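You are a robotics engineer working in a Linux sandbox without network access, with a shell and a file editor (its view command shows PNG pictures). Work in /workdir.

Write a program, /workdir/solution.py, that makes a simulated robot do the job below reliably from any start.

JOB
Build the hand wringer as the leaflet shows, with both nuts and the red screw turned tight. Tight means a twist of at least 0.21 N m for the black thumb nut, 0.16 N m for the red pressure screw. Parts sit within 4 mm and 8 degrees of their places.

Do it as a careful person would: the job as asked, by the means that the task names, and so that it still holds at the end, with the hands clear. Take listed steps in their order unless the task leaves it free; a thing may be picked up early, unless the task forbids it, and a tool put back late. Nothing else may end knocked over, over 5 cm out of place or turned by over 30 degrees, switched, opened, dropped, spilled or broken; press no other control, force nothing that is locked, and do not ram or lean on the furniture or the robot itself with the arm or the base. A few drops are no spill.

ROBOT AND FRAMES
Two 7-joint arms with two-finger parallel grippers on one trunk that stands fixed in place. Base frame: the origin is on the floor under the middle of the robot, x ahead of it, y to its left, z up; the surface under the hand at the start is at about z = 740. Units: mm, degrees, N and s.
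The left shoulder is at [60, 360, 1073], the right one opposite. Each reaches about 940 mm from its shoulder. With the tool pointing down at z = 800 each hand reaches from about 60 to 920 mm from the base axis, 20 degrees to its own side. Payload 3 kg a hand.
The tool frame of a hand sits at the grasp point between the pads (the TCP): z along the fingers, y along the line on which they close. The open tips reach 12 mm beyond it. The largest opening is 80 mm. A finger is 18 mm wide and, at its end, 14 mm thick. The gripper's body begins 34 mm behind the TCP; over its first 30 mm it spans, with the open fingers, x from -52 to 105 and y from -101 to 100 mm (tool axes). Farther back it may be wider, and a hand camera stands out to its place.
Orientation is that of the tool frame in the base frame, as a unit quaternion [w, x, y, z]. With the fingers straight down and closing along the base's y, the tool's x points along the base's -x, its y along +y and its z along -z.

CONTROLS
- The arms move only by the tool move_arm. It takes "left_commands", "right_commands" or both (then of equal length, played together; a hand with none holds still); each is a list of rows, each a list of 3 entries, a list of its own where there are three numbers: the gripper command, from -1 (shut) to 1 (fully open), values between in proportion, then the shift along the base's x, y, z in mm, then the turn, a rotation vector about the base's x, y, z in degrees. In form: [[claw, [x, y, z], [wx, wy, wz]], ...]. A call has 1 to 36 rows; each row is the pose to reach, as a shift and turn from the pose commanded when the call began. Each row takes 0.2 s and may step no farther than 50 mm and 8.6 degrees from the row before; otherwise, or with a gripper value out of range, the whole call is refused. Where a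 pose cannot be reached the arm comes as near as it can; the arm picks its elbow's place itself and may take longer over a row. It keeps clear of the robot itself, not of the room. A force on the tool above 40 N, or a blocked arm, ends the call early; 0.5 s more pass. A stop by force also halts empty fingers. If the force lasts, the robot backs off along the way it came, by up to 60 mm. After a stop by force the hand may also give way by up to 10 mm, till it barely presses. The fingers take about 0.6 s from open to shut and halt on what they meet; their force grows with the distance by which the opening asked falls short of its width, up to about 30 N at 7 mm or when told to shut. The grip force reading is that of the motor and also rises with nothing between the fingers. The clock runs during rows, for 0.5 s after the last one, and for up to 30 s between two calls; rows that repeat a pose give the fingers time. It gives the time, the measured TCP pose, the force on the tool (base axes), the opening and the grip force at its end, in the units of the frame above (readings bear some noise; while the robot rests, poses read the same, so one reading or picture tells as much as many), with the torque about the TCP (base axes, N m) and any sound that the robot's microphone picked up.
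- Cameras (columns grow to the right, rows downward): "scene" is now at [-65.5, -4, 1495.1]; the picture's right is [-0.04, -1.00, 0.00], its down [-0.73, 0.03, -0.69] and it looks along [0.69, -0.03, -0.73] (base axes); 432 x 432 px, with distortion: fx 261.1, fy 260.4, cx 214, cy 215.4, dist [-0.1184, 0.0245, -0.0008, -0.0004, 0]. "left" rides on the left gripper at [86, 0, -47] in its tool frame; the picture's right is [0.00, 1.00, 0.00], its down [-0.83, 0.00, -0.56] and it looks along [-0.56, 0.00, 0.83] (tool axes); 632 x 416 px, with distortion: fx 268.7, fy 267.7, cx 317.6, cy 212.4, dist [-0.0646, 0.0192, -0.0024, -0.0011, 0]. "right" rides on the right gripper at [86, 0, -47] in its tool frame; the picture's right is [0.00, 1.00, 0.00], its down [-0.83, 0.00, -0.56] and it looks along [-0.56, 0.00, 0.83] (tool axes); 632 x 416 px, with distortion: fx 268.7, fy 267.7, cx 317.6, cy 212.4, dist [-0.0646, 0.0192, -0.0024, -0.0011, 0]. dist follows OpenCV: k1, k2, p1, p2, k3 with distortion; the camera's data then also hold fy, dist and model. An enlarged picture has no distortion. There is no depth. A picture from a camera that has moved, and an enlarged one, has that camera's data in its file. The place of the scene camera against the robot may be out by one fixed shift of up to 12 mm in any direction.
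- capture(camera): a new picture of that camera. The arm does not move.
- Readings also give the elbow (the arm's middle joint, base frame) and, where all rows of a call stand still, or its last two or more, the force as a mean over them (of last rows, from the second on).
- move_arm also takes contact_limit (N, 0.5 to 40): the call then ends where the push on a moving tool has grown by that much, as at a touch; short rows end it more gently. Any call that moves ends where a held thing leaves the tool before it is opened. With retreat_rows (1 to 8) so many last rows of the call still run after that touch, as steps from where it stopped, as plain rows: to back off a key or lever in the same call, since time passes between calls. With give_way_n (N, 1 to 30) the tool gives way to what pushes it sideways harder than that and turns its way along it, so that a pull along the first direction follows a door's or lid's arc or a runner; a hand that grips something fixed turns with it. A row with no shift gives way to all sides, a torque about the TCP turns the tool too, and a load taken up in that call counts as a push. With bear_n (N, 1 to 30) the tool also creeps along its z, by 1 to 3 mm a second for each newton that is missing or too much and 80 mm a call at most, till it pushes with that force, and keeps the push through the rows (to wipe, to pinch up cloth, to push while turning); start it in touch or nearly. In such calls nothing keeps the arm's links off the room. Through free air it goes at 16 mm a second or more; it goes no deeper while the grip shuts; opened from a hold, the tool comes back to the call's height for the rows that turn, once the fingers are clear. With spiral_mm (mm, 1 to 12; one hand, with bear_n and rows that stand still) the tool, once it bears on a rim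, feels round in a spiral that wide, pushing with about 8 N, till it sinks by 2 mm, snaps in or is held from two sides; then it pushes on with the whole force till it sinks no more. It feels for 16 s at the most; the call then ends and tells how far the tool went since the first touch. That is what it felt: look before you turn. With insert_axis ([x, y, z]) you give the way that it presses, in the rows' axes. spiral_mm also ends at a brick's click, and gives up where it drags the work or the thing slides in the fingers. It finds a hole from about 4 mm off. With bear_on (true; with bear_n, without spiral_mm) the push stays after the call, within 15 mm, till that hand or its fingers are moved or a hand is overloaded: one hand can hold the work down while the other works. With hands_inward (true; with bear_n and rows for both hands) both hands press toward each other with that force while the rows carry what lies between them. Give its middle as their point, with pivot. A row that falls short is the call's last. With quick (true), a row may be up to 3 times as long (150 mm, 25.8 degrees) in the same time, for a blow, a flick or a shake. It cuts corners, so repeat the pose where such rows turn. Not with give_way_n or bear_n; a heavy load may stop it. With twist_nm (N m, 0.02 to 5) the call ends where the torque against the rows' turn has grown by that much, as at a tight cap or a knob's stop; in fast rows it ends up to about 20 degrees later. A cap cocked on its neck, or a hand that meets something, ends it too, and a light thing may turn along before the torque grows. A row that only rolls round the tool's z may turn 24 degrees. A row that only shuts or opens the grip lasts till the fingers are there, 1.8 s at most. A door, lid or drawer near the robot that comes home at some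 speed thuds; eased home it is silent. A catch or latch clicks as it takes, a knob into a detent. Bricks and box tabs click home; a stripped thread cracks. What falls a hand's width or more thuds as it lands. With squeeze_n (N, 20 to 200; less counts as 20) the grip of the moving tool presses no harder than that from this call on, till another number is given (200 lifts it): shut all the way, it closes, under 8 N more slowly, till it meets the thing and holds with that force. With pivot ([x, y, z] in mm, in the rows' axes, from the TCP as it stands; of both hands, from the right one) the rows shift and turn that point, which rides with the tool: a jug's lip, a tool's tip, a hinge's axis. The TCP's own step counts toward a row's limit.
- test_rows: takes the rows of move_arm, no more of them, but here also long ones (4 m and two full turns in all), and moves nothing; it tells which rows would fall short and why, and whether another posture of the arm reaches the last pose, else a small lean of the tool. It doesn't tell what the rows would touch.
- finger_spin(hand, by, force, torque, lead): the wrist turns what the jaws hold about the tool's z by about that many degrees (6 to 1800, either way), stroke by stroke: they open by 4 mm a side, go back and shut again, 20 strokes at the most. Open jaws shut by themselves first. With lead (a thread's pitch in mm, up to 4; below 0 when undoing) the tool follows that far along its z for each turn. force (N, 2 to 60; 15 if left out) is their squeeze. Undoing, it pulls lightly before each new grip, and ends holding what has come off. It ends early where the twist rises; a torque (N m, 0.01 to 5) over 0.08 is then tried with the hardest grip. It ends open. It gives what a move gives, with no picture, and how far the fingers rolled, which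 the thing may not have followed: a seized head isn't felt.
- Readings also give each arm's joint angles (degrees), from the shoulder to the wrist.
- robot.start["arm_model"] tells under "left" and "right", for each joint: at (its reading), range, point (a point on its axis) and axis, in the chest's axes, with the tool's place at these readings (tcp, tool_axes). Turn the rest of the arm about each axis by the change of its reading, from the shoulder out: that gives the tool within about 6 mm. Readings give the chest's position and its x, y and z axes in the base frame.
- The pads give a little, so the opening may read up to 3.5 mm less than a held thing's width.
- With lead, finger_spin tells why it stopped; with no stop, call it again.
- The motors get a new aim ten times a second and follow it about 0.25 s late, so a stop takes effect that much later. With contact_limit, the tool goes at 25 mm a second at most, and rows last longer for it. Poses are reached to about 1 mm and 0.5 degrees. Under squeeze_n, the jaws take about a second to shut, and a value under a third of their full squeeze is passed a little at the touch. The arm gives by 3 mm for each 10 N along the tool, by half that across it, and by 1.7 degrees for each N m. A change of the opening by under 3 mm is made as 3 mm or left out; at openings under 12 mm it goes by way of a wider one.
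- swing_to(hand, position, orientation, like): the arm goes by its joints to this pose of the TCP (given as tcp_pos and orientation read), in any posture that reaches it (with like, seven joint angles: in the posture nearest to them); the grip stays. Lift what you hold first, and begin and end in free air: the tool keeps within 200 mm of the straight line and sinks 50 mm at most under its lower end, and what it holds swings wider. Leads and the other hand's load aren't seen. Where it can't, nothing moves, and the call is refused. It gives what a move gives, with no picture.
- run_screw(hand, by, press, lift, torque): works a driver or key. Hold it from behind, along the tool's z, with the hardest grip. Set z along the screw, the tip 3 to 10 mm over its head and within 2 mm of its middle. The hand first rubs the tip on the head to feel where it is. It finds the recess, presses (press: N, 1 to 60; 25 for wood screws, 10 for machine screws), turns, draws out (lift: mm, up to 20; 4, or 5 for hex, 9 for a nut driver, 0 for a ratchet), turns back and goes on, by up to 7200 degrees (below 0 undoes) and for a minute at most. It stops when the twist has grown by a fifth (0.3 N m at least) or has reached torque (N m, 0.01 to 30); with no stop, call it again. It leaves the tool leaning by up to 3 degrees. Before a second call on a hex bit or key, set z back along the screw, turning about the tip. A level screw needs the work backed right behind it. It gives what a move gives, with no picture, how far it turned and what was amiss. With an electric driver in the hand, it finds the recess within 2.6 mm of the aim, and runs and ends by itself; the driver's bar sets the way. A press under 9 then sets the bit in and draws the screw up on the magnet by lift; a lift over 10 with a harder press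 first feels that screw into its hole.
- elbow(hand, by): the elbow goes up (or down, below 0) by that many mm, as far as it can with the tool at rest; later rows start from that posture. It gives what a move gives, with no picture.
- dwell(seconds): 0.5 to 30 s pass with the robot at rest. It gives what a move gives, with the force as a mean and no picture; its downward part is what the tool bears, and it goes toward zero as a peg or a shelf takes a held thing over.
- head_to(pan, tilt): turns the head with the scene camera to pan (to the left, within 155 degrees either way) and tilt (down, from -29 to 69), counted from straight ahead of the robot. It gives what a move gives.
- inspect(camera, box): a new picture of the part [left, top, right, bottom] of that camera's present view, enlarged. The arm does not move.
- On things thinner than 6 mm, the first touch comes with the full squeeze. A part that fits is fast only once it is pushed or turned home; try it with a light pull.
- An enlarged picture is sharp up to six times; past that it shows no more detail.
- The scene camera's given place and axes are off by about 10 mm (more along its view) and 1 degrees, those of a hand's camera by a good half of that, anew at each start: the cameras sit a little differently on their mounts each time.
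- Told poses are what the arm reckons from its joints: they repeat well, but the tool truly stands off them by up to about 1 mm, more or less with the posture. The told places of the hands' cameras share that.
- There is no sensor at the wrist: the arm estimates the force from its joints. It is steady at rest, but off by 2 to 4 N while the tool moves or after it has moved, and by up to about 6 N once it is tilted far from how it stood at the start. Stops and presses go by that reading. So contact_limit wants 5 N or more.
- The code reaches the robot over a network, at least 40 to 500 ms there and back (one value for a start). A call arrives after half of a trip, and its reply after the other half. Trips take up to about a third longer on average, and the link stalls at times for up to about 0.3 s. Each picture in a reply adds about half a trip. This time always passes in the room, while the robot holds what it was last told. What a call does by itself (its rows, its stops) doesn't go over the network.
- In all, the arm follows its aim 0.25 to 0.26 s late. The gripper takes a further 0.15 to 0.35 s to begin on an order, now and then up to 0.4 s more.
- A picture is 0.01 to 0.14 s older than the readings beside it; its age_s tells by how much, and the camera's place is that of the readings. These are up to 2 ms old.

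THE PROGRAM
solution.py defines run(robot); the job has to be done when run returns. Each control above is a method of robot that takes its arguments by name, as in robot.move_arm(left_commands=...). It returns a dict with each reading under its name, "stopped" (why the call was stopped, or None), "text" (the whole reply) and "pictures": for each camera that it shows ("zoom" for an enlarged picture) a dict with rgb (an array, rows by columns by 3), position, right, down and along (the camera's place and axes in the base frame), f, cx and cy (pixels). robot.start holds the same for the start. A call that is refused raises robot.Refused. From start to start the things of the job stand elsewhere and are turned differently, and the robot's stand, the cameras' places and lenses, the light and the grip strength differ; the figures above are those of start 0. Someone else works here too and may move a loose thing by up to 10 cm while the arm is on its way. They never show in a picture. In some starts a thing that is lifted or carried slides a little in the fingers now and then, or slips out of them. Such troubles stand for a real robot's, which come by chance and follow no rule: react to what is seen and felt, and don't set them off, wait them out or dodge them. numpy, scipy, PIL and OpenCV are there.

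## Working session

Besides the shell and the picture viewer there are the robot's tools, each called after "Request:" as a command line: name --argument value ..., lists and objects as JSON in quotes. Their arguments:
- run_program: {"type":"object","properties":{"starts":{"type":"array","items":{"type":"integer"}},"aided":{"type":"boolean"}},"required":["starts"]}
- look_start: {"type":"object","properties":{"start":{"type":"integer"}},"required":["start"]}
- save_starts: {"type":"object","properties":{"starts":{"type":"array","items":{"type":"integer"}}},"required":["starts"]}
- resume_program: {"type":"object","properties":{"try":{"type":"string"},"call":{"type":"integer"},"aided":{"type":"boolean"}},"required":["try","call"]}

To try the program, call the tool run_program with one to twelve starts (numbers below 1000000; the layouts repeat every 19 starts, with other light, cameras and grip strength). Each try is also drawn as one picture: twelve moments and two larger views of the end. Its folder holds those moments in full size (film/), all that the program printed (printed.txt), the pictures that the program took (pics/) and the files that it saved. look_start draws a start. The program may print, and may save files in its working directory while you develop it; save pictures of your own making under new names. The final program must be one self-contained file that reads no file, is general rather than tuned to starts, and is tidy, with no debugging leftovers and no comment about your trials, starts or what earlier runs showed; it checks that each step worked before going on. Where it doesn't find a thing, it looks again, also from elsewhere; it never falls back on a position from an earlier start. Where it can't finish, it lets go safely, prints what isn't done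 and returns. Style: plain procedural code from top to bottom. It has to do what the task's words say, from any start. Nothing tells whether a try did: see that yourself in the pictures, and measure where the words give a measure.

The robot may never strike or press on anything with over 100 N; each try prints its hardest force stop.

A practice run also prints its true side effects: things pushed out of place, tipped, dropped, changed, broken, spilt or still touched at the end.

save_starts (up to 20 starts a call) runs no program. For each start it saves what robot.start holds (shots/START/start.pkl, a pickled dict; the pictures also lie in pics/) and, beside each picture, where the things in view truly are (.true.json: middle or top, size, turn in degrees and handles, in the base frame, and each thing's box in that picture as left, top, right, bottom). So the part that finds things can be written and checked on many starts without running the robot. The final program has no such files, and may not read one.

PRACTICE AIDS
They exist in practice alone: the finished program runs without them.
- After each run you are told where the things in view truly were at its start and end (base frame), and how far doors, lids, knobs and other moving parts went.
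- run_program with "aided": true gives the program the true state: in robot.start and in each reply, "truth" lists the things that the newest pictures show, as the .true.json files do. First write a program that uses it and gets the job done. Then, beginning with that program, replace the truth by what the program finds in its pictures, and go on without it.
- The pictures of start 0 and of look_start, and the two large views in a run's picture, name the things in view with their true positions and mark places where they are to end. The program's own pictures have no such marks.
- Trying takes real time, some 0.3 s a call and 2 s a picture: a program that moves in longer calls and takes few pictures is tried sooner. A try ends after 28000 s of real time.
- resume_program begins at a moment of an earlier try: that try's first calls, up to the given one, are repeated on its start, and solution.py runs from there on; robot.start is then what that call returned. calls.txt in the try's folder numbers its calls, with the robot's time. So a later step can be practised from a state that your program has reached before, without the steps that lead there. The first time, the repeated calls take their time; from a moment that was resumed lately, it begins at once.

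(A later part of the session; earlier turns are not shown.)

```bash
cd /workdir; dev/F 033_start333 | tail -25; cat dev/mk.py; cat src/a_geometry.py; sed -n 64,120p src/b_models.py
```

```text
 995.0 #7 look bearing block True [45.3 257.6 22.3 -74.7 65.6 74.8] 0.74 2.5
 995.0 #7 plan bearing block None 0.6
 995.0 #7 plan bearing block left 16.2 w 21.8 35.8 pick [43.8 269. 40.9 -21.6 -24.6 -80.5] put [-110. 281.5 25.4 29.7 29.7 -86.4] 5.3
1014.5 #12 grasp True 21.7 [45.6 257.1 22.3 -74.5 65.8 74.5] 0.86
1027.6 #17 measure True [-109.7 297. 52.8 -18.2 -16.4 -88.9] in [20.6 0. 10.6 0.9 60.3 0.] 0.84 0.4
1032.9 #18 move_arm left [455.4, 229.5, 774.9] F [0.0, -0.3, 1.5] o 21.7 r14 touch
1036.4 #20 put down
1046.6 #25 look bearing block True [-109.6 294.2 1.7 -0.1 0. -89.6] 0.81 2.7
1046.6 #25 plan bearing block left 6.0 w 13.4 27.4 pick [-109.6 293.3 23.7 5.8 5.9 -89.4] put [-0.9 127. 168.9 -11.8 0. 179.6] 0.7
1063.9 #31 grasp True 13.0 [-109.3 294.2 1.7 -0.1 0. -89.5] 0.83
1071.9 #35 measure True [0.7 126.4 256.4 -1.5 -1.1 179.8] in [0.7 -0.8 25.5 0.6 6.8 0.3] 0.87 0.4
1075.3 #38 measure True [-0.7 126.5 232. -0. -0.4 179.9] in [-0.1 -0.8 23.8 0.6 6.7 0.2] 0.87 0.4
1077.5 #41 measure True [-0.2 127.4 230. 0.2 0.4 179.9] in [-0.7 -0.8 23.6 0.7 6.8 0.3] 0.84 0.4
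1081.3 #44 measure True [0.7 127.2 199.6 -0.2 0.3 -179.6] in [-0.1 -0.9 24.3 0.6 6.8 0.3] 0.84 0.3
1083.5 #47 measure True [0.1 127. 200. -0.4 0.2 179.9] in [-0. -1.2 24.6 0.8 6.8 0.3] 0.87 0.4
1089.1 #50 measure True [-0.1 126.5 145.5 -0.4 0.1 179.8] in [-0.2 -0.8 24.5 0.8 6.7 0.2] 0.88 0.3
1089.1 #50 insert True 13.0
1106.3 #58 look bearing block True [-0. 127.1 125.6 -0. 0. -0.2] 0.78 2.3
1106.3 #58 DONE bearing block [0.1 0.3]
1114.5 #61 end cpu 21.100383531
import glob,sys,os
s=''.join(open(f).read() for f in sorted(glob.glob('/workdir/src/*.py')))
for f in sys.argv[1:]:
    if f!='clean': s+=open(f).read()
if 'clean' not in sys.argv:
    s+=open('/workdir/dev/hook.py').read().replace('#MORE',open('/workdir/dev/hook2.py').read() if os.path.exists('/workdir/dev/hook2.py') else '')
open('/workdir/solution.py','w').write(s.rstrip()+'\n'); compile(s,'s','exec'); print(len(s.split('\n')),'lines')
"""Builds the hand wringer with two arms.

Every thing is modelled as a few convex solids and located by fitting its outline to pictures.
Each part is looked at, picked up, measured again over the frame, eased into its place and checked.
Units are mm and degrees; a pose is a 4 x 4 matrix.
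"""
from contextlib import suppress
from itertools import cycle, product
from types import SimpleNamespace as Record

import cv2
import numpy as np
from scipy import linalg, ndimage
from scipy.spatial import ConvexHull
from scipy.spatial.transform import Rotation

# ---------------------------------------------------------------- poses

X, Y, Z = np.eye(3)
inverse = np.linalg.inv
norm = np.linalg.norm


def shift(x=0.0, y=0.0, z=0.0):
    pose = np.eye(4)
    pose[:3, 3] = x, y, z
    return pose


def turn(vector):
    pose = np.eye(4)
    pose[:3, :3] = cv2.Rodrigues(np.radians(np.asarray(vector, float)))[0]
    return pose


def turn_about(point, vector):
    return shift(*point) @ turn(vector) @ shift(*-point)


def twist(vector):
    return shift(*vector[:3]) @ turn(vector[3:])


def turn_vector(pose):
    return Rotation.from_matrix(pose[..., :3, :3]).as_rotvec(degrees=True)


def apply(pose, points):
    return np.asarray(points, float) @ pose[:3, :3].T + pose[:3, 3]


def unit(vectors):
    return vectors / (norm(vectors, axis=-1, keepdims=True) + 1e-12)


def dot(a, b):
    return (a * b).sum(-1)


def angle(a, b):
    return np.degrees(np.arccos(np.clip(dot(unit(a), unit(b)), -1, 1)))


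def swing(a, b):
    """The smallest rotation vector that takes direction a to direction b."""
    return unit(np.cross(a, b)) * angle(a, b)


# ---------------------------------------------------------------- solids

GREEN, RED, WOOD, BRASS, WHITE, BLACK, STEEL, BLUE, HOLE, MIRROR, ROBOT, ROOM = range(12)


def solid(corners, colour, bevel=0.0):
    """A convex solid: its corners, its face planes and points along its edges."""
    hull = ConvexHull(np.asarray(corners, float))
    normals, edges = hull.equations[:, :3], []
    for face, k in product(range(len(normals)), range(3)):
        other = hull.neighbors[face, k]
        if other > face and normals[face] @ normals[other] < 0.9999:
            a, b = hull.points[hull.simplices[face, [k - 1, k - 2]]]
            count = int(norm(b - a) / 1.5) + 1
            along = (np.arange(count)[:, None] + 0.5) / count
            shared = [*unit(b - a), *normals[face], *normals[other], norm(b - a) / count, bevel]
            edges.append(np.hstack([a + along * (b - a), np.tile(shared, (count, 1))]))
    return Record(corners=hull.points[hull.vertices], planes=np.unique(hull.equations.round(5), axis=0),
                  edges=np.vstack(edges), colour=colour)


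def prism(outline, span, colour, bevel=0.0, axis='z'):
    """A convex outline in (x, y) drawn out along z, or one in (x, z) drawn out along y."""
    corners = np.array([(a, b, c) for a, b in outline for c in span], float)
    return solid(corners if axis == 'z' else corners[:, [0, 2, 1]], colour, bevel)


def box(xs, ys, zs, colour, bevel=0.0):
    return solid(list(product(xs, ys, zs)), colour, bevel)


def circle(radius, a=0.0, b=0.0):
    count = 12 if radius < 8 else 20
    steps = np.arange(count) * 2 * np.pi / count
    return np.column_stack([np.cos(steps), np.sin(steps)]) * radius * (1 + 1.65 / count ** 2) + (a, b)


def rounded(half_x, half_y, radius):
    return np.vstack([circle(radius, a * (half_x - radius), b * (half_y - radius)) for a in (1, -1) for b in (1, -1)])


def shape(solids):
    corners = np.vstack([s.corners for s in solids])
    low, high = corners.min(0), corners.max(0)
    return Record(solids=solids, corners=corners, low=low, high=high, middle=(low + high) / 2,
                  planes=np.vstack([s.planes for s in solids]), colours=np.array([s.colour for s in solids]),
                  starts=np.cumsum([0] + [len(s.planes) for s in solids[:-1]]),
                  edges=np.vstack([s.edges for s in solids]),
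                  edge_solid=np.repeat(np.arange(len(solids)), [len(s.edges) for s in solids]))


def middle(body):
    return apply(body.pose, body.shape.middle)


def corners(body):
    return apply(body.pose, body.shape.corners)


def cast(eye, rays, bodies):
    """What each ray from the eye meets first: how far off, which body, which of its solids, what colour."""
    depth = np.full(len(rays), 1e4)
    owner, piece, colour = np.full(len(rays), -1), np.full(len(rays), -1), np.full(len(rays), ROOM)
    for number, body in enumerate(bodies):
        form, start = body.shape, (eye - body.pose[:3, 3]) @ body.pose[:3, :3]
        way = rays @ body.pose[:3, :3] + 1e-9
        low, high = (form.low - start) / way, (form.high - start) / way
        near = np.flatnonzero(np.minimum(low, high).max(1) < np.maximum(low, high).min(1))
        if len(near) == 0:
            continue
        slope = way[near] @ form.planes[:, :3].T + 1e-12
        reach = -(form.planes[:, :3] @ start + form.planes[:, 3]) / slope
        enter = np.maximum.reduceat(np.where(slope < 0, reach, -1e5), form.starts, axis=1)
        leave = np.minimum.reduceat(np.where(slope > 0, reach, 1e5), form.starts, axis=1)
        enter[(enter > leave) | (enter < 35)] = 1e5
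        first = enter.min(1) < depth[near]
        hit = near[first]
        depth[hit], owner[hit], piece[hit] = enter.min(1)[first], number, enter.argmin(1)[first]
        colour[hit] = form.colours[piece[hit]]
    return Record(depth=depth, owner=owner, piece=piece, colour=colour)


def bar_shape():
    holes = [prism(circle(4.3, 22.3 * end, 127 * end), (-0.1, 16.1), HOLE) for end in (1, -1)]
    holes.append(prism(circle(4.2), (-0.1, 22.1), HOLE))
    return shape([prism(rounded(29.2, 142.5, 6), (0, 16), GREEN, 0.7), prism(circle(12), (16, 22), BRASS, 0.5)] + holes)


def nut_shape():
    return shape([prism(circle(13.7), (4.2, 14.8), BLACK, 0.3), prism(circle(8.4), (0.2, 4.2), BLACK),
                  prism(circle(3.4), (0.1, 14.9), HOLE)])


def screw_shape():
    lobes = [(7, 13 * np.cos(a), 13 * np.sin(a)) for a in np.radians([0, 60, 120])] + [(17.6, 0, 0)]
    levels = [(47, 2.2), (49.6, 0), (60.4, 0), (63, 2.2)]
    knob = [solid([(x, y, z) for z, cut in levels for end in (1, -1)
                   for x, y in circle(radius - cut, a * end, b * end)], RED)
            for radius, a, b in lobes]
    return shape(knob + [prism(circle(3.6), (0, 47), STEEL, 1)])


def holder_shape():
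    return shape([prism(rounded(25, 25, 4), (0, 40), WOOD, 0.5), prism(circle(5.2), (0.1, 40.1), HOLE)])


def leaflet_shape(half_width):
    return shape([prism([(-5, 0), (150, 268), (200, 268), (200, 0)], (-half_width, half_width), ROOM, 0, 'y')])


# ---------------------------------------------------------------- the robot's hand, in its tool frame

def skin(form, spacing):
    """Points spread over the surface of a shape, closer together along its sharp edges."""
    sharp = form.edges[dot(form.edges[:, 6:9], form.edges[:, 9:12]) < 0.5, :3]
    points = [some[np.unique((some / size).round(), axis=0, return_index=True)[1]]
              for some, size in ((np.vstack([form.corners, form.edges[:, :3]]), spacing), (sharp, spacing / 3))]
    for piece in form.solids:
        spans = zip(piece.corners.min(0), piece.corners.max(0))
        grid = np.array(list(product(*[np.linspace(a, b, int((b - a) / spacing) + 2) for a, b in spans])))
        depth = (grid @ piece.planes[:, :3].T + piece.planes[:, 3]).max(1)
        points.append(grid[(depth < 0.01) & (depth > -spacing / 2)])
    return np.vstack(points)


FINGER = shape([box((-9, 9), (0, 14), (-6, 12), ROBOT),
                solid([*product((-9, 9), (6, 14), [-6]), *product((-10.5, 10.5), (15, 26), (-24, -34))], ROBOT)])
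PALM = shape([solid([*product((-18, 18), (-101, 101), [-34]), *product((-21, 21), (-101, 101), [-100])], ROBOT),
              box((-52, -30), (-16, 16), (-80, -45), ROBOT), box((72, 108), (-17, 17), (-84, -46), ROBOT),
              solid([*product([20], (-8, 8), (-88, -102)), *product([80], (-8, 8), (-62, -76))], ROBOT),
              prism(circle(46), (-265, -100), ROBOT), box((-35, 35), (-90, 90), (-140, -105), ROBOT)])
# The forearm is drawn from the wrist joint, with x towards the elbow and y towards the robot's middle.
FOREARM = shape([solid([(x, y, z) for x, z in circle(56) for y in (-55, 130)]
                       + [(x, y, z) for x, z in circle(58, 330) for y in (-60, 65)], ROBOT)])
# The room round the hand that the forearm's end may take up, whatever the posture.
SWEEP = shape([prism(circle(200), (-265, -150), ROBOT)])
FINGER_SKIN, PALM_SKIN, FOREARM_SKIN, SWEEP_SKIN = skin(FINGER, 4), skin(PALM, 11), skin(FOREARM, 22), skin(SWEEP, 30)
```

```bash
cd /workdir; cat src/g_survey.py src/h_locate.py
```

```text
# ---------------------------------------------------------------- getting to know the table

SURE = 0.45
NEAR = (6, 4, 2.5, 1.5, 1)


def set_up(robot):
    job = Record(robot=robot, kit=kit())
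    job.arms = [Record(name=name, side=side, shoulder=np.array([60, 360 * side, 1073]), opening=80, held=None,
                       usual_joints=list(robot.start[name + '_joint angles']), balked=[],
                       park=shift(400, 480 * side, 1100) @ turn(-60 * side * Z) @ DOWN)
                for name, side in (('left', 1), ('right', -1))]
    read(job, robot.start)
    cameras = {name: Record(name=name, arm=None, lens=data, place=None, mount=np.eye(4), gain=rough_gain(data['rgb']))
               for name, data in robot.start['pictures'].items()}
    job.scene = cameras['scene']
    for arm in job.arms:
        arm.camera = cameras[arm.name]
        arm.camera.arm, arm.camera.place = arm, inverse(arm.tool) @ camera_pose(arm.camera.lens)
    job.frame, job.board = Record(shape=frame_shape(), pose=None), Record(shape=board_shape(), pose=None)
    job.leaflet = Record(shape=leaflet_shape(800), pose=None)
    holder = kind('screw holder', holder_shape(), [None], [], [], spread=(6, 6, 3, 2, 2, 12))
    job.parts = [Record(**vars(sort), pose=None, homes=[], seat=None, doubted=np.zeros(3))
                 for sort in job.kit + [holder] for _ in sort.seats]
    job.bodies = [job.frame, job.board, job.leaflet] + job.parts
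    return job


def turn_head(job, pan, tilt):
    order(job, 'head_to', pan=float(pan), tilt=float(tilt))
    job.scene.place = camera_pose(order(job, 'capture', camera='scene')['pictures']['scene'])


def find_frame(job):
    """Finds the frame roughly with the scene camera and turns the head to it."""
    frame, floor = job.frame, TABLE_HEIGHT + BOARD_HEIGHT
    for pan in (0, 30, -30):
        turn_head(job, pan, 47)
        centre = apply(turn(pan * Z), (590, 0, floor))
        picture = photograph(job, job.scene, centre[None], 420)
        best = 0.4, None
        for _, pose in guesses([picture], shape(frame.shape.solids[:2]), UPRIGHT, centre, 300, floor + 4, 3):
            frame.pose = pose
            fit([picture], [frame], [], [freedom([frame], (15, 15, 10, 1, 1, 3))], (14, 9, 5, 3))
            score = support([picture], frame, [])
            if score > best[0]:
                best = score, frame.pose
        frame.pose = best[1]
        if frame.pose is not None:
            balance_white(job, job.scene, [picture])
            label = frame.shape.solids[1].corners * (1, 0.8, 1) * 0.5 + frame.shape.solids[1].corners.mean(0) * 0.5
            ways_round = (frame.pose, frame.pose @ HALF_TURN)
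            labels = np.array([project(picture, apply(pose, label)) for pose in ways_round])
            frame.pose = ways_round[sample(picture.rgb, labels)[..., 0].sum(1).argmax()]
            frame.pose = job.board.pose = shift(*frame.pose[:2, 3], floor) @ turn(turn_vector(frame.pose)[2] * Z)
            job.leaflet.pose = frame.pose @ shift(120, 0, -BOARD_HEIGHT)
            return
    raise Unfinished('the frame was not found')


def survey(job, arm, target, radius, views):
    target, pictures = apply(job.frame.pose, target), []
    for distance, heading, slant in views:
        if travel(job, arm, viewpoint(arm, target, distance, heading * arm.side, slant)):
            pictures.append(photograph(job, arm.camera, target[None], radius))
    if len(pictures) < 2:
        raise Unfinished('the table could not be looked over')
    return pictures


def survey_board(job, arm):
    target = job.board.shape.middle + 340 * arm.side * Y
    return survey(job, arm, target, 260, [(400, 0, 28), (400, -90, 15), (380, -170, 20)])


def survey_frame(job, arm):
    return survey(job, arm, (-40, 0, 90), 170, [(380, -150, 35), (360, -70, 45), (380, 15, 30)])


def calibrate(job, views):
    """Finds the frame exactly, and how each camera truly sits on its mount."""
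    frame, board = job.frame, job.board
    for arm, pictures in zip(job.arms, views):
        balance_white(job, arm.camera, pictures)
        freedoms = [freedom([frame, board], (15, 15, 1, 0.05, 0.05, 2)), freedom(pictures, (8, 0.7))]
        fit(pictures, [frame], [frame, board], freedoms, (30, 18, 10, 6, 3))
    everything = sum(views, [])
    freedoms = [freedom([frame, board], (5, 5, 1, 0.05, 0.05, 1))]
    freedoms += [freedom(pictures, (4, 0.4)) for pictures in views]
    freedoms += [freedom([picture], (0.4, 0.06)) for picture in everything]
    fit(everything, [frame, board], [frame, board], freedoms, (3, 2, 1.5))
    for arm, pictures in zip(job.arms, views):
        errors = np.array([inverse(picture.told) @ picture.pose for picture in pictures])
        arm.camera.mount = twist(np.r_[errors[:, :3, 3].mean(0), turn_vector(errors).mean(0)])


def calibrate_scene(job):
    pictures = [photograph(job, job.scene, corners(body), 40) for body in (job.frame, job.board)]
    fit(pictures, [job.frame], known(job), [freedom(pictures, (10, 1))], (40, 25, 14, 8))
    fit(pictures, [job.frame, job.board], known(job), [freedom(pictures, (10, 1))], (8, 5, 3, 2))
    job.scene.mount = inverse(pictures[0].told) @ pictures[0].pose


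def find_leaflet(job, arm):
    """Looks behind the arm's half of the board for the leaning plane on which two pictures show the same print.
    Until it is found, the whole back of the board counts as blocked."""
    pictures = []
    for y in (220, 400):
        target = apply(job.frame.pose, (230, y * arm.side, 120))
        if not travel(job, arm, viewpoint(arm, target, 400, 0, 55)):
            return False
        pictures.append(photograph(job, arm.camera, target[None], 400))
    sideways, up = np.meshgrid(np.arange(-450, 451, 5), np.arange(10, 270, 5))
    grid = np.dstack([up * 0.5, sideways, up * 0.866])
    greys = [np.log(picture.levels[1][..., 0] + 20) for picture in pictures]
    best = 0.5, None
    for x, yaw in product(range(110, 300, 5), range(-20, 21, 2)):
        pose = job.frame.pose @ shift(x, 310 * arm.side, -BOARD_HEIGHT) @ turn(yaw * Z)
        pixels = [project(picture, apply(pose, grid)) for picture in pictures]
        a, b = (image - cv2.blur(image, (7, 7)) for image in map(sample, greys, np.divide(pixels, 2)))
        shown = np.all(list(map(in_picture, pictures, pixels)), 0)
        agreement = shown * 2 * a * b / (cv2.blur(a * a + b * b, (7, 7)) + 0.005)
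        agreement = ndimage.uniform_filter1d(agreement.mean(0), 84, mode='constant')
        if agreement.max() > best[0]:
            best = agreement.max(), pose @ shift(y=sideways[0, agreement.argmax()])
    if best[1] is not None:
        job.leaflet.shape, job.leaflet.pose = leaflet_shape(235), best[1]
    return best[1] is not None


def take_stock(job, pictures):
    """Searches both halves of the board for the parts whose places are not known, the big ones first."""
    centres = [apply(job.frame.pose, job.board.shape.middle + 270 * side * Y) for side in (1, -1)]
    floor = job.frame.pose[2, 3]
    for part in 2 * sorted(job.parts, key=lambda part: -np.prod((part.shape.high - part.shape.low)[:2])):
        if part.pose is None:
            score, pose = best_of(search(pictures, part, known(job), centre, 330, floor) for centre in centres)
            part.pose = pose if score > SURE + 0.05 else None


def get_to_know(job):
    for arm in job.arms:
        slide(job, arm, arm.park, 45)
    find_frame(job)
    views = [(survey_board(job, arm), survey_frame(job, arm)) for arm in job.arms]
    calibrate(job, [board + frame for board, frame in views])
    if not find_leaflet(job, job.arms[1]):
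        find_leaflet(job, job.arms[0])
    take_stock(job, views[0][0] + views[1][0])
    for arm in job.arms:
        travel(job, arm, arm.park)
    calibrate_scene(job)


# ---------------------------------------------------------------- finding a part again

def best_view(job, part, pictures):
    """The arm and the tool pose that show a part best, from another side than the pictures do."""
    land, bodies, points, target = terrain(job), [part] + known(job, part), probes(part)[::3], middle(part)
    near = 170 + norm(part.shape.high - part.shape.low) / 3
    best = np.inf, None, None
    for arm in [picture.arm for picture in pictures[:1]] or job.arms:
        tools = np.array([viewpoint(arm, target, distance, heading * arm.side, slant) for distance, heading, slant
                          in product((near, near + 70), range(-180, 61, 20), (10, 28, 45, 60))])
        costs = stance_cost(land, arm, shift(z=-25) @ tools, 80)
        for tool, cost in zip(tools[np.isfinite(costs)], costs[np.isfinite(costs)]):
            eye = apply(tool, arm.camera.place[:3, 3])
            hidden = (cast(eye, unit(points - eye), bodies + hand_bodies(tool, 80)).owner != 0).mean()
            effort = norm(tool[:3, 3] - arm.tool[:3, 3]) / 500 + norm(turn_vector(tool @ inverse(arm.tool))) / 250
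            repeat = sum(max(0, 60 - angle(target - eye, picture.pose[:3, 2])) for picture in pictures)
            cost = cost / 2 + 8 * hidden + norm(target - eye) / 70 + effort + repeat / 8
            if cost < best[0]:
                best = cost, arm, tool
    return best[1:]


def wringer(job):
    return [job.frame] + [part for part in job.parts if part.seat is not None]


def follow_frame(job):
    """Checks whether a push has shifted the frame, and if so finds it again with all that is in it."""
    trial, sliding = Record(shape=job.frame.shape, pose=job.frame.pose), (8, 8, 0.01, 0.01, 0.01, 3)
    picture = photograph(job, job.scene, corners(job.frame), 40)
    fit([picture], [trial], known(job, job.frame), [freedom([trial], sliding)], (12, 8, 5, 3, 2))
    if np.abs(corners(trial) - corners(job.frame)).max() > 3.3:
        pictures = survey_frame(job, job.arms[0])
        fit(pictures, wringer(job), known(job), [freedom(wringer(job), sliding, job.frame.pose)], (20, 12, 8, 5, 3, 2))


def rescore(pictures, part, others, score, pose):
    """Scores a pose again, allowing that the pictures disagree with each other by a fraction of a mm."""
    pictures, trial = [Record(**vars(picture)) for picture in pictures], Record(shape=part.shape, pose=pose)
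    fit(pictures, [trial], others, [freedom([picture], (0.4, 0.02)) for picture in pictures], (3, 2, 1.5))
    return max(score, rating(pictures, part, others, trial)), pose


def recognise(job, part, pictures):
    """The best score and pose for a part in close pictures of where it should be."""
    others = known(job, part)
    score, pose = refine(pictures, part, others, part.pose, NEAR)
    if score < 0.65 + 0.1 * part.small:
        floor = max(corners(part)[:, 2].min(), job.board.pose[2, 3])
        higher = [refine(pictures, part, others, shift(z=z) @ part.pose, NEAR) for z in np.arange(8, part.drop + 9, 8)]
        pose = best_of([(score + 0.1, pose), search(pictures, part, others, middle(part), 30, floor), *higher])[1]
    score, pose = rescore(pictures, part, others, *refine(pictures, part, others, pose, NEAR[2:]))
    if part.small:
        level = refine(pictures, part, others, settled(part, pose), NEAR[1:], level=True)
        level_score, level_pose = rescore(pictures, part, others, *level)
        if level_score > score - 0.12:
            return max(score, level_score), level_pose
    return score, pose


def add_view(job, body, pictures):
    """Adds to the pictures of a body one from a new side. At the wringer, the picture is lined up with that."""
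    arm, tool = best_view(job, body, pictures)
    if arm is not None and travel(job, arm, tool):
        picture = photograph(job, arm.camera, corners(body), 25)
        picture.arm = arm
        if np.all(np.abs(apply(inverse(job.frame.pose), middle(body))) < job.frame.shape.high + 30):
            fit([picture], wringer(job), known(job), [freedom([picture], (0.7, 0.02))], (4, 2.5, 1.5))
        pictures.append(picture)


def look_closely(job, part):
    """Looks from two sides, if need be from three, at where a part should be; tells whether it is there."""
    pictures = []
    for _ in range(3):
        add_view(job, part, pictures)
        if len(pictures) > 1:
            score, pose = recognise(job, part, pictures)
            if score > SURE + 0.1 * (len(pictures) < 3):
                part.pose = pose
                return True
    return False


def confirm(job, part, pose):
    """Tells whether a part is seen at a pose; if it is not, its place counts as unknown."""
    part.pose = pose
    if pose is not None and not look_closely(job, part):
        part.pose = None
    return part.pose is not None


def look_on_board(job, part):
    """Goes over the board again, checking all loose things; tells whether the part turned up."""
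    pictures = [picture for arm in job.arms for picture in survey_board(job, arm)]
    for loose in job.parts:
        if loose.seat is None and loose.pose is not None:
            score, pose = refine(pictures, loose, known(job, loose), loose.pose, NEAR)
            loose.pose = pose if score > SURE else None
    take_stock(job, pictures)
    return confirm(job, part, part.pose)


def look_on_frame(job, part):
    """Searches the wringer, level by level; tells whether the part turned up."""
    pictures, centre = [picture for arm in job.arms for picture in survey_frame(job, arm)], job.frame.pose[:3, 3]
    floors = centre[2] + np.array([11, 94, 135, 175, 205])
    score, pose = best_of(search(pictures, part, known(job), centre, 160, floor) for floor in floors)
    return score > SURE and confirm(job, part, pose)


def look_on_table(job, part):
    """Searches the table patch by patch, from the part's first place outwards; tells whether it turned up."""
    form = shape([box((-120, 120), (-120, 120), (0, 15), ROOM)])
    patches = [Record(shape=form, pose=job.frame.pose @ shift(x, y))
               for x, y in product((-150, 80, 300), range(-500, 501, 250))]
    start = np.mean([job.frame.pose] + part.homes[:1], axis=0)
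    for patch in sorted(patches, key=lambda patch: norm(middle(patch) - start[:3, 3])):
        pictures = []
        for _ in range(2):
            add_view(job, patch, pictures)
        if pictures:
            score, pose = search(pictures, part, known(job), middle(patch), 140, patch.pose[2, 3])
            if score > SURE - 0.1 and confirm(job, part, pose):
                return True
    return False


def locate(job, part):
    """Finds a part: where it was left, or else by ever wider searches."""
    follow_frame(job)
    if confirm(job, part, part.pose):
        return
    for _ in range(2):
        if look_on_board(job, part) or look_on_frame(job, part) or look_on_table(job, part):
            return
    raise Unfinished(f'the {part.name} is nowhere to be seen')
```

```bash
cd /workdir; cat src/c_vision.py src/d_search.py
```

```text
# ---------------------------------------------------------------- fitting outlines to pictures

# Mean and spread of log(red / green) and log(blue / green) for each colour, after white balance.
HUES = np.array([(-0.62, -0.25, 0.24, 0.12), (1.05, 0.02, 0.4, 0.14), (0.2, -0.31, 0.07, 0.1),
                 (0.22, -0.7, 0.16, 0.22), (0.0, 0.0, 0.06, 0.05), (-0.055, 0.11, 0.06, 0.06),
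                 (-0.05, 0.08, 0.09, 0.08), (-0.27, 0.23, 0.06, 0.06), (0, 0, 9, 9)] + [(-0.02, 0.04, 0.1, 0.1)] * 3)


def hue(rgb):
    logs = np.log(rgb + 8)
    return logs[..., ::2] - logs[..., 1:2]


def likeness(rgb, colour):
    """From 0 to 1: how well pixels match a colour, whatever their brightness."""
    darkness = 8 / (rgb.mean(-1, keepdims=True) + 8)
    wanted = HUES[colour]
    off = (hue(rgb) - wanted[..., :2] * (1 - darkness)) / np.hypot(wanted[..., 2:], 0.2 * darkness)
    return 1 / (1 + (dot(off, off) / 3) ** 3)


def project(picture, points):
    local = (points - picture.pose[:3, 3]) @ picture.pose[:3, :3]
    return local[..., :2] / np.maximum(local[..., 2:], 1) * picture.focal + picture.centre


def in_picture(picture, pixels, border=4):
    return ((pixels > border) & (pixels < np.array(picture.rgb.shape[1::-1]) - 1 - border)).all(-1)


def sample(image, pixels):
    return cv2.remap(image, pixels.astype(np.float32), None, cv2.INTER_LINEAR, borderMode=cv2.BORDER_REPLICATE)


def outline(picture, body, bodies, most):
    """Points on the edges of a body that the picture should show, with the way across each edge."""
    eye, axes, edges = picture.pose[:3, 3], body.pose[:3, :3], body.shape.edges
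    ray = edges[:, :3] - (eye - body.pose[:3, 3]) @ axes
    front_a, front_b = dot(ray, edges[:, 6:9]) < 0, dot(ray, edges[:, 9:12]) < 0
    crease = front_a & front_b & (dot(edges[:, 6:9], edges[:, 9:12]) < 0.5)
    chosen = np.flatnonzero((front_a != front_b) | crease)
    chosen = chosen[in_picture(picture, project(picture, apply(body.pose, edges[chosen, :3])))]
    stride = max(1.0, len(chosen) / most)
    chosen = chosen[np.arange(0, len(chosen) - 0.5, stride).astype(int)]
    edges, crease, piece = edges[chosen], crease[chosen], body.shape.edge_solid[chosen]
    across = np.cross(edges[:, 3:6], unit(ray[chosen]))
    length = edges[:, 12] * stride * norm(across, axis=1)
    across = unit(across) * np.where(dot(across, edges[:, 6:9] + edges[:, 9:12]) < 0, -1, 1)[:, None]
    cut = edges[:, 13] * np.minimum(dot(across, edges[:, 6:9]), dot(across, edges[:, 9:12])).clip(0)
    cut[dot(edges[:, 6:9], edges[:, 9:12]) > 0.5] = 0
    points, across = apply(body.pose, edges[:, :3]), across @ axes.T
    count = len(points)
    rays = unit(np.vstack([points - 0.3 * across, points + 0.3 * across]) - eye)
    met = cast(eye, rays, [body] + [b for b in bodies if b is not body] + picture.robot)
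    colour, behind = met.colour[:count], met.colour[count:]
    own = (met.owner == 0) & (met.piece == np.tile(piece, 2))
    drop = met.depth[count:] - norm(points - eye, axis=1)
    keep = own[:count] & np.where(crease, own[count:] | (colour != behind), (drop > 3) | (colour != behind))
    keep &= (drop > -3) & (colour != MIRROR)
    return Record(points=(points - cut[:, None] * across)[keep], across=across[keep], length=length[keep],
                  colour=colour[keep], behind=behind[keep])


def find_edges(picture, line, reach):
    """Adds to each outline point the three likeliest edges within reach: their offsets in mm and their merits."""
    local = line.across @ picture.pose[:3, :2]
    line.pixel = (line.points - picture.pose[:3, 3]) @ picture.pose[:3, 2] * norm(local, axis=1) / picture.focal
    level = int(np.clip(np.ceil(np.log2(reach / np.median(line.pixel) / 22)), 0, len(picture.levels) - 1))
    step = 2.0 ** level
    half = int(np.clip(reach / np.median(line.pixel) / step, 3, 40)) + 3
    normal = unit(local) * step
    grid = project(picture, line.points)[:, None] + np.arange(-half, half + 1)[:, None] * normal[:, None]
    sideways = (normal[:, ::-1] * (1, -1))[:, None]
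    profile = sum(sample(picture.levels[level], (grid + k * sideways) / step) for k in (-1.5, 0, 1.5)) / 3
    slope = ndimage.gaussian_filter1d(profile, 1.0, axis=1, order=1)
    profile = ndimage.gaussian_filter1d(profile, 0.7, axis=1)
    tint = slope - unit(profile) * dot(slope, unit(profile))[..., None]
    strength = np.sqrt(dot(slope, slope) + 8 * dot(tint, tint))
    before, peak, after = strength[:, 2:-4], strength[:, 3:-3], strength[:, 4:-2]
    inner, outer, colour = profile[:, :-6], profile[:, 6:], line.colour[:, None]
    contrast = (peak / (profile[:, 3:-3].mean(2) + 40) / 0.04) ** 2
    merit = contrast / (1 + contrast) * (peak >= before) * (peak > after) * (0.05 + 0.95 * likeness(inner, colour))
    distinct = norm(HUES[line.colour, :2] - HUES[line.behind, :2], axis=1) > 0.22
    merit *= 1 - 0.9 * likeness(outer, colour) * (distinct & (line.colour != HOLE))[:, None]
    darker = (line.colour == HOLE) | ((line.colour == BLACK) & np.isin(line.behind, (ROOM, WOOD, WHITE)))
    merit[darker[:, None] & (inner.sum(2) > outer.sum(2))] *= 0.2
    fraction = 0.5 * (after - before) / np.maximum(2 * peak - before - after, 1e-6)
    place = np.arange(3 - half, half - 2) + fraction.clip(-1, 1)
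    best = np.argsort(-merit * (1 - 0.4 * (place / half) ** 2), axis=1)[:, :3]
    line.offsets = np.take_along_axis(place, best, 1) * step * line.pixel[:, None]
    line.merits = np.take_along_axis(merit, best, 1)
    line.weight = line.length / np.maximum(4, 10 * line.pixel) * np.where(line.colour == line.behind, 0.25, 1)
    line.noise = np.hypot(0.25, 0.5 * line.pixel)


def leverage(line, axes):
    """How far each outline point moves across its edge for a shift (mm) and a turn (degrees) in these axes."""
    across = line.across @ axes[:3, :3]
    return np.hstack([across, np.radians(np.cross((line.points - axes[:3, 3]) @ axes[:3, :3], across))])


def freedom(things, spread, axes=None):
    """Lets bodies or pictures move together in a fit, by about this spread in the given axes or their own."""
    members = [(thing, np.eye(4) if axes is None else inverse(thing.pose) @ axes) for thing in things]
    return Record(members=members, spread=np.repeat(spread, 6 // len(spread)))


def fit(pictures, targets, bodies, freedoms, reaches, most=400):
    """Moves what is free until the outlines of the targets lie on the edges in the pictures."""
    stiffness = np.concatenate([free.spread for free in freedoms]) ** -2.0
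    total = np.zeros(len(stiffness))
    for reach in reaches:
        lines, rows = [], []
        for picture, body in product(pictures, targets):
            line = outline(picture, body, bodies, most)
            if len(line.points) < 5:
                continue
            find_edges(picture, line, reach)
            block = np.zeros((len(line.points), len(freedoms), 6))
            for k, free in enumerate(freedoms):
                for thing, axes in free.members:
                    if thing is body or thing is picture:
                        block[:, k] = leverage(line, thing.pose @ axes) * (1 if thing is body else -1)
            lines.append(line)
            rows.append(block.reshape(len(block), -1))
        if not lines:
            break
        rows = np.vstack(rows)
        offsets, merits, weight, noise = (np.concatenate([getattr(line, name) for line in lines])
                                          for name in ('offsets', 'merits', 'weight', 'noise'))
        change = np.zeros(len(total))
        for share in (0.6, 0.6, 0.45, 0.35, 0.25, 0.2, 0.15, 0.15):
            width = np.hypot(noise, share * reach)[:, None]
            belief = merits ** 2 * np.exp(-0.5 * ((offsets - (rows @ change)[:, None]) / width) ** 2)
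            belief *= (weight / np.hypot(noise, 0.1 * reach) ** 2 / (belief.sum(1) + 0.15))[:, None]
            change = np.linalg.solve((rows.T * belief.sum(1)) @ rows + np.diag(stiffness),
                                     rows.T @ dot(belief, offsets) - stiffness * total)
        total += change
        for free, part in zip(freedoms, change.reshape(-1, 6)):
            for thing, axes in free.members:
                thing.pose = thing.pose @ axes @ twist(part) @ inverse(axes)


def support(pictures, body, bodies):
    """The share of a body's outline that the pictures confirm, in the direction where it is least."""
    seen, expected = np.zeros((3, 3)), np.zeros((3, 3))
    for picture in pictures:
        line = outline(picture, body, bodies, 500)
        if len(line.points) >= 5:
            find_edges(picture, line, 2)
            found = (line.merits * (np.abs(line.offsets) < 2.5 * line.noise[:, None])).max(1)
            seen += (line.across.T * line.weight * np.minimum(1, 2 * found)) @ line.across
            expected += (line.across.T * line.weight) @ line.across
    if np.trace(expected) < 2:
        return 0.0
    return linalg.eigvalsh(*(sums + 0.03 * np.trace(sums) * np.eye(3) for sums in (seen, expected)))[0]


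def camera_pose(data):
    pose = shift(*data['position'])
    pose[:3, :3] = Rotation.from_matrix(np.column_stack([data['right'], data['down'], data['along']])).as_matrix()
    return pose


def make_picture(data, mount, gain, robot):
    levels = [data['rgb'].astype(np.float32) * np.float32(gain)]
    for _ in range(3):
        levels.append(cv2.pyrDown(levels[-1]))
    return Record(rgb=levels[0], levels=levels, told=camera_pose(data), pose=camera_pose(data) @ mount,
                  focal=data['f'], centre=np.array([data['cx'], data['cy']]), robot=robot)


# ---------------------------------------------------------------- searching for a thing

CELL = 2.0


def top_view(form, rest):
    """The colours of a shape that lies this way up, seen from above, one pixel to a cell."""
    half = int(norm(form.high - form.low) / 2 / CELL) + 6
    body = Record(shape=form, pose=rest @ shift(*-form.middle))
    image = np.full((2 * half + 1, 2 * half + 1), ROOM, np.uint8)
    for piece in sorted(form.solids, key=lambda s: apply(body.pose, s.corners)[:, 2].max()):
        pixels = (apply(body.pose, piece.corners)[:, :2] / CELL + half) * 16
        cv2.fillConvexPoly(image, cv2.convexHull(pixels.round().astype(np.int32)), int(piece.colour), shift=4)
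    return image


def edge_field(image, softness):
    """Two channels that hold the doubled direction of the edges, as long as the edges are strong."""
    image = image.reshape(*image.shape[:2], -1)
    gy, gx = (ndimage.gaussian_filter(image, (0.7, 0.7, 0), order=order) for order in ((1, 0, 0), (0, 1, 0)))
    strength = dot(gx, gx) + dot(gy, gy) + softness ** 2
    return np.dstack([dot(gx, gx) - dot(gy, gy), 2 * dot(gx, gy)]) / strength[..., None]


def guesses(pictures, form, rest, centre, radius, floor, count):
    """The likeliest poses, with their scores, of a shape that lies this way up on a floor near a centre."""
    view = top_view(form, rest)
    half = len(view) // 2
    lying = rest @ shift(*-form.middle)
    heights = apply(lying, form.corners)[:, 2]
    main = apply(lying, form.solids[0].corners)[:, 2]
    level = floor - heights.min() + 0.3 * main.min() + 0.7 * main.max()
    steps = np.arange(-int(radius / CELL) - half, int(radius / CELL) + half + 1) * CELL
    grid = np.dstack([*np.meshgrid(centre[0] + steps, centre[1] + steps), np.full((len(steps),) * 2, level)])
    shares = np.bincount(view.ravel())[:HOLE]
    colours = np.argsort(-shares)[:2]
    ground, views = np.zeros((len(steps), len(steps), 4), np.float32), np.zeros((len(steps), len(steps), 1), np.float32)
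    for picture in pictures:
        pixels = project(picture, grid)
        zoom = int(np.clip(np.log2(CELL * picture.focal / norm(picture.pose[:3, 3] - grid.mean((0, 1)))), 0, 3))
        rgb = sample(picture.levels[zoom], pixels / 2 ** zoom)
        shown = in_picture(picture, pixels)[..., None]
        ground += shown * np.dstack([likeness(rgb, c) for c in colours] + [edge_field(np.log(rgb + 25), 0.07)])
        views += shown
    ground /= np.maximum(views, 1)
    inside = (view != ROOM).astype(np.float32)
    ring = cv2.dilate(inside, np.ones((11, 11))) - cv2.dilate(inside, np.ones((5, 5)))
    rim = cv2.GaussianBlur(edge_field(inside, 0.2), (0, 0), 0.8)
    weights = shares ** 0.5 / (shares[colours] ** 0.5).sum()
    layers = [((view == c) / max(shares[c], 1) - 0.5 * ring / ring.sum()) * weights[c] for c in colours]
    template = np.dstack(layers + [rim / norm(rim, axis=2).sum()]).astype(np.float32)
    best = np.full((len(steps) - 2 * half,) * 2, -9.0)
    yaws = np.zeros(best.shape)
    for yaw in np.arange(0, 360, 3 if half > 40 else 15):
        turned = cv2.warpAffine(template, cv2.getRotationMatrix2D((half, half), -float(yaw), 1), view.shape)
        turned[..., 2:] = turned[..., 2:] @ turn(2 * yaw * Z)[:2, :2].T
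        score = cv2.matchTemplate(ground, turned, cv2.TM_CCORR)
        yaws[score > best] = yaw
        best = np.maximum(best, score)
    peaks = sorted(np.argwhere(best == ndimage.maximum_filter(best, 13)), key=lambda at: -best[tuple(at)])[:count]
    return [(best[row, column], shift(*grid[row + half, column + half, :2], floor - heights.min())
             @ turn(yaws[row, column] * Z) @ lying) for row, column in peaks]


def probes(body):
    """About a hundred points inside a body, half of them just under its edges."""
    form = body.shape
    chosen = np.arange(0, len(form.edges), len(form.edges) // 100 + 1)
    centres = np.array([piece.corners.mean(0) for piece in form.solids])[form.edge_solid[chosen]]
    return apply(body.pose, centres + (form.edges[chosen, :3] - centres) * np.resize([0.87, 0.4], (len(chosen), 1)))


def gaps(points, body):
    """About how far each point lies outside each solid of a body."""
    planes = body.shape.planes @ inverse(body.pose)
    return np.maximum.reduceat(points @ planes[:, :3].T + planes[:, 3], body.shape.starts, axis=1)


def overlap(body, others, depth=0.0):
    """The share of a body that would lie this deep inside other bodies."""
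    points = probes(body)
    inside = np.zeros(len(points), bool)
    for other in others:
        outside, holes = gaps(points, other), (other.shape.colours == HOLE) & (other.shape is not body.shape)
        inside |= (outside < -depth).any(1) & ~(outside[:, holes] < 2).any(1)
    return inside.mean()


def floats(body, others):
    """Whether a body would touch nothing."""
    points = apply(body.pose, body.shape.edges[::3, :3])
    return min(points[:, 2].min() - TABLE_HEIGHT, *(gaps(points, other).min() for other in others)) > 3


def rating(pictures, part, others, trial):
    """How well the pictures confirm a trial pose of a part, less what speaks against its lying there."""
    twins = sum(other.shape is part.shape and norm(middle(other) - middle(trial)) < 12 for other in others)
    doubt = twins + overlap(trial, others, 1.5) + 0.15 * (part.small and floats(trial, others))
    return support(pictures, trial, others) - doubt


def refine(pictures, part, others, pose, reaches, level=False):
    """Fits a part from a first guess, if level then without tilting it; gives a score and the pose."""
    trial = Record(shape=part.shape, pose=pose)
    free = freedom([trial], (3, 3, 3, 0.01, 0.01, 8), shift(*middle(trial))) if level else freedom([trial], part.spread)
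    fit(pictures, [trial], others, [free], reaches, 300)
    return rating(pictures, part, others, trial), trial.pose


def settled(part, pose):
    """The pose tilted to the nearest way up in which the part can lie."""
    ups = [(rest @ same)[2, :3] for rest in part.rests + part.leans for same in part.alike]
    up = pose[:3, :3] @ max(ups, key=pose[2, :3].dot)
    return turn_about(apply(pose, part.shape.middle), swing(up, Z)) @ pose


def best_of(results):
    return max(results, key=lambda result: result[0], default=(0.0, None))


def search(pictures, part, others, centre, radius, floor):
    """The best score and pose for a part near a centre."""
    found = [guess for rest in part.rests + part.leans
             for guess in guesses(pictures, part.shape, rest, centre, radius, floor, 6)]
    trials = [min((Record(shape=part.shape, pose=shift(z=rise) @ pose) for rise in (-BOARD_HEIGHT, 0, 6)),
                  key=lambda trial: overlap(trial, others)) for _, pose in sorted(found, key=lambda guess: -guess[0])]
    trials = [trial for trial in trials if overlap(trial, others) < 0.25][:2 + len(found) // 3]
    return best_of(refine(pictures, part, others, trial.pose, (10, 7, 4, 2.5, 1.5)) for trial in trials)
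```

```bash
cd /workdir; python3 dev/mk.py clean; awk 'length>120' solution.py; grep -n "open(\|pickle\|truth\|print(" solution.py; python3 -m pyflakes solution.py 2>&1 | head; rm -rf dev/src_034; cp -r src dev/src_034; cp solution.py dev/solution_034.py
```

```text
1684 lines
1676:        print('Stopped:', trouble)
1683:    print('Not done: ' + ', '.join(missing) if missing else 'The wringer is built.')
python3.13: No module named pyflakes
```

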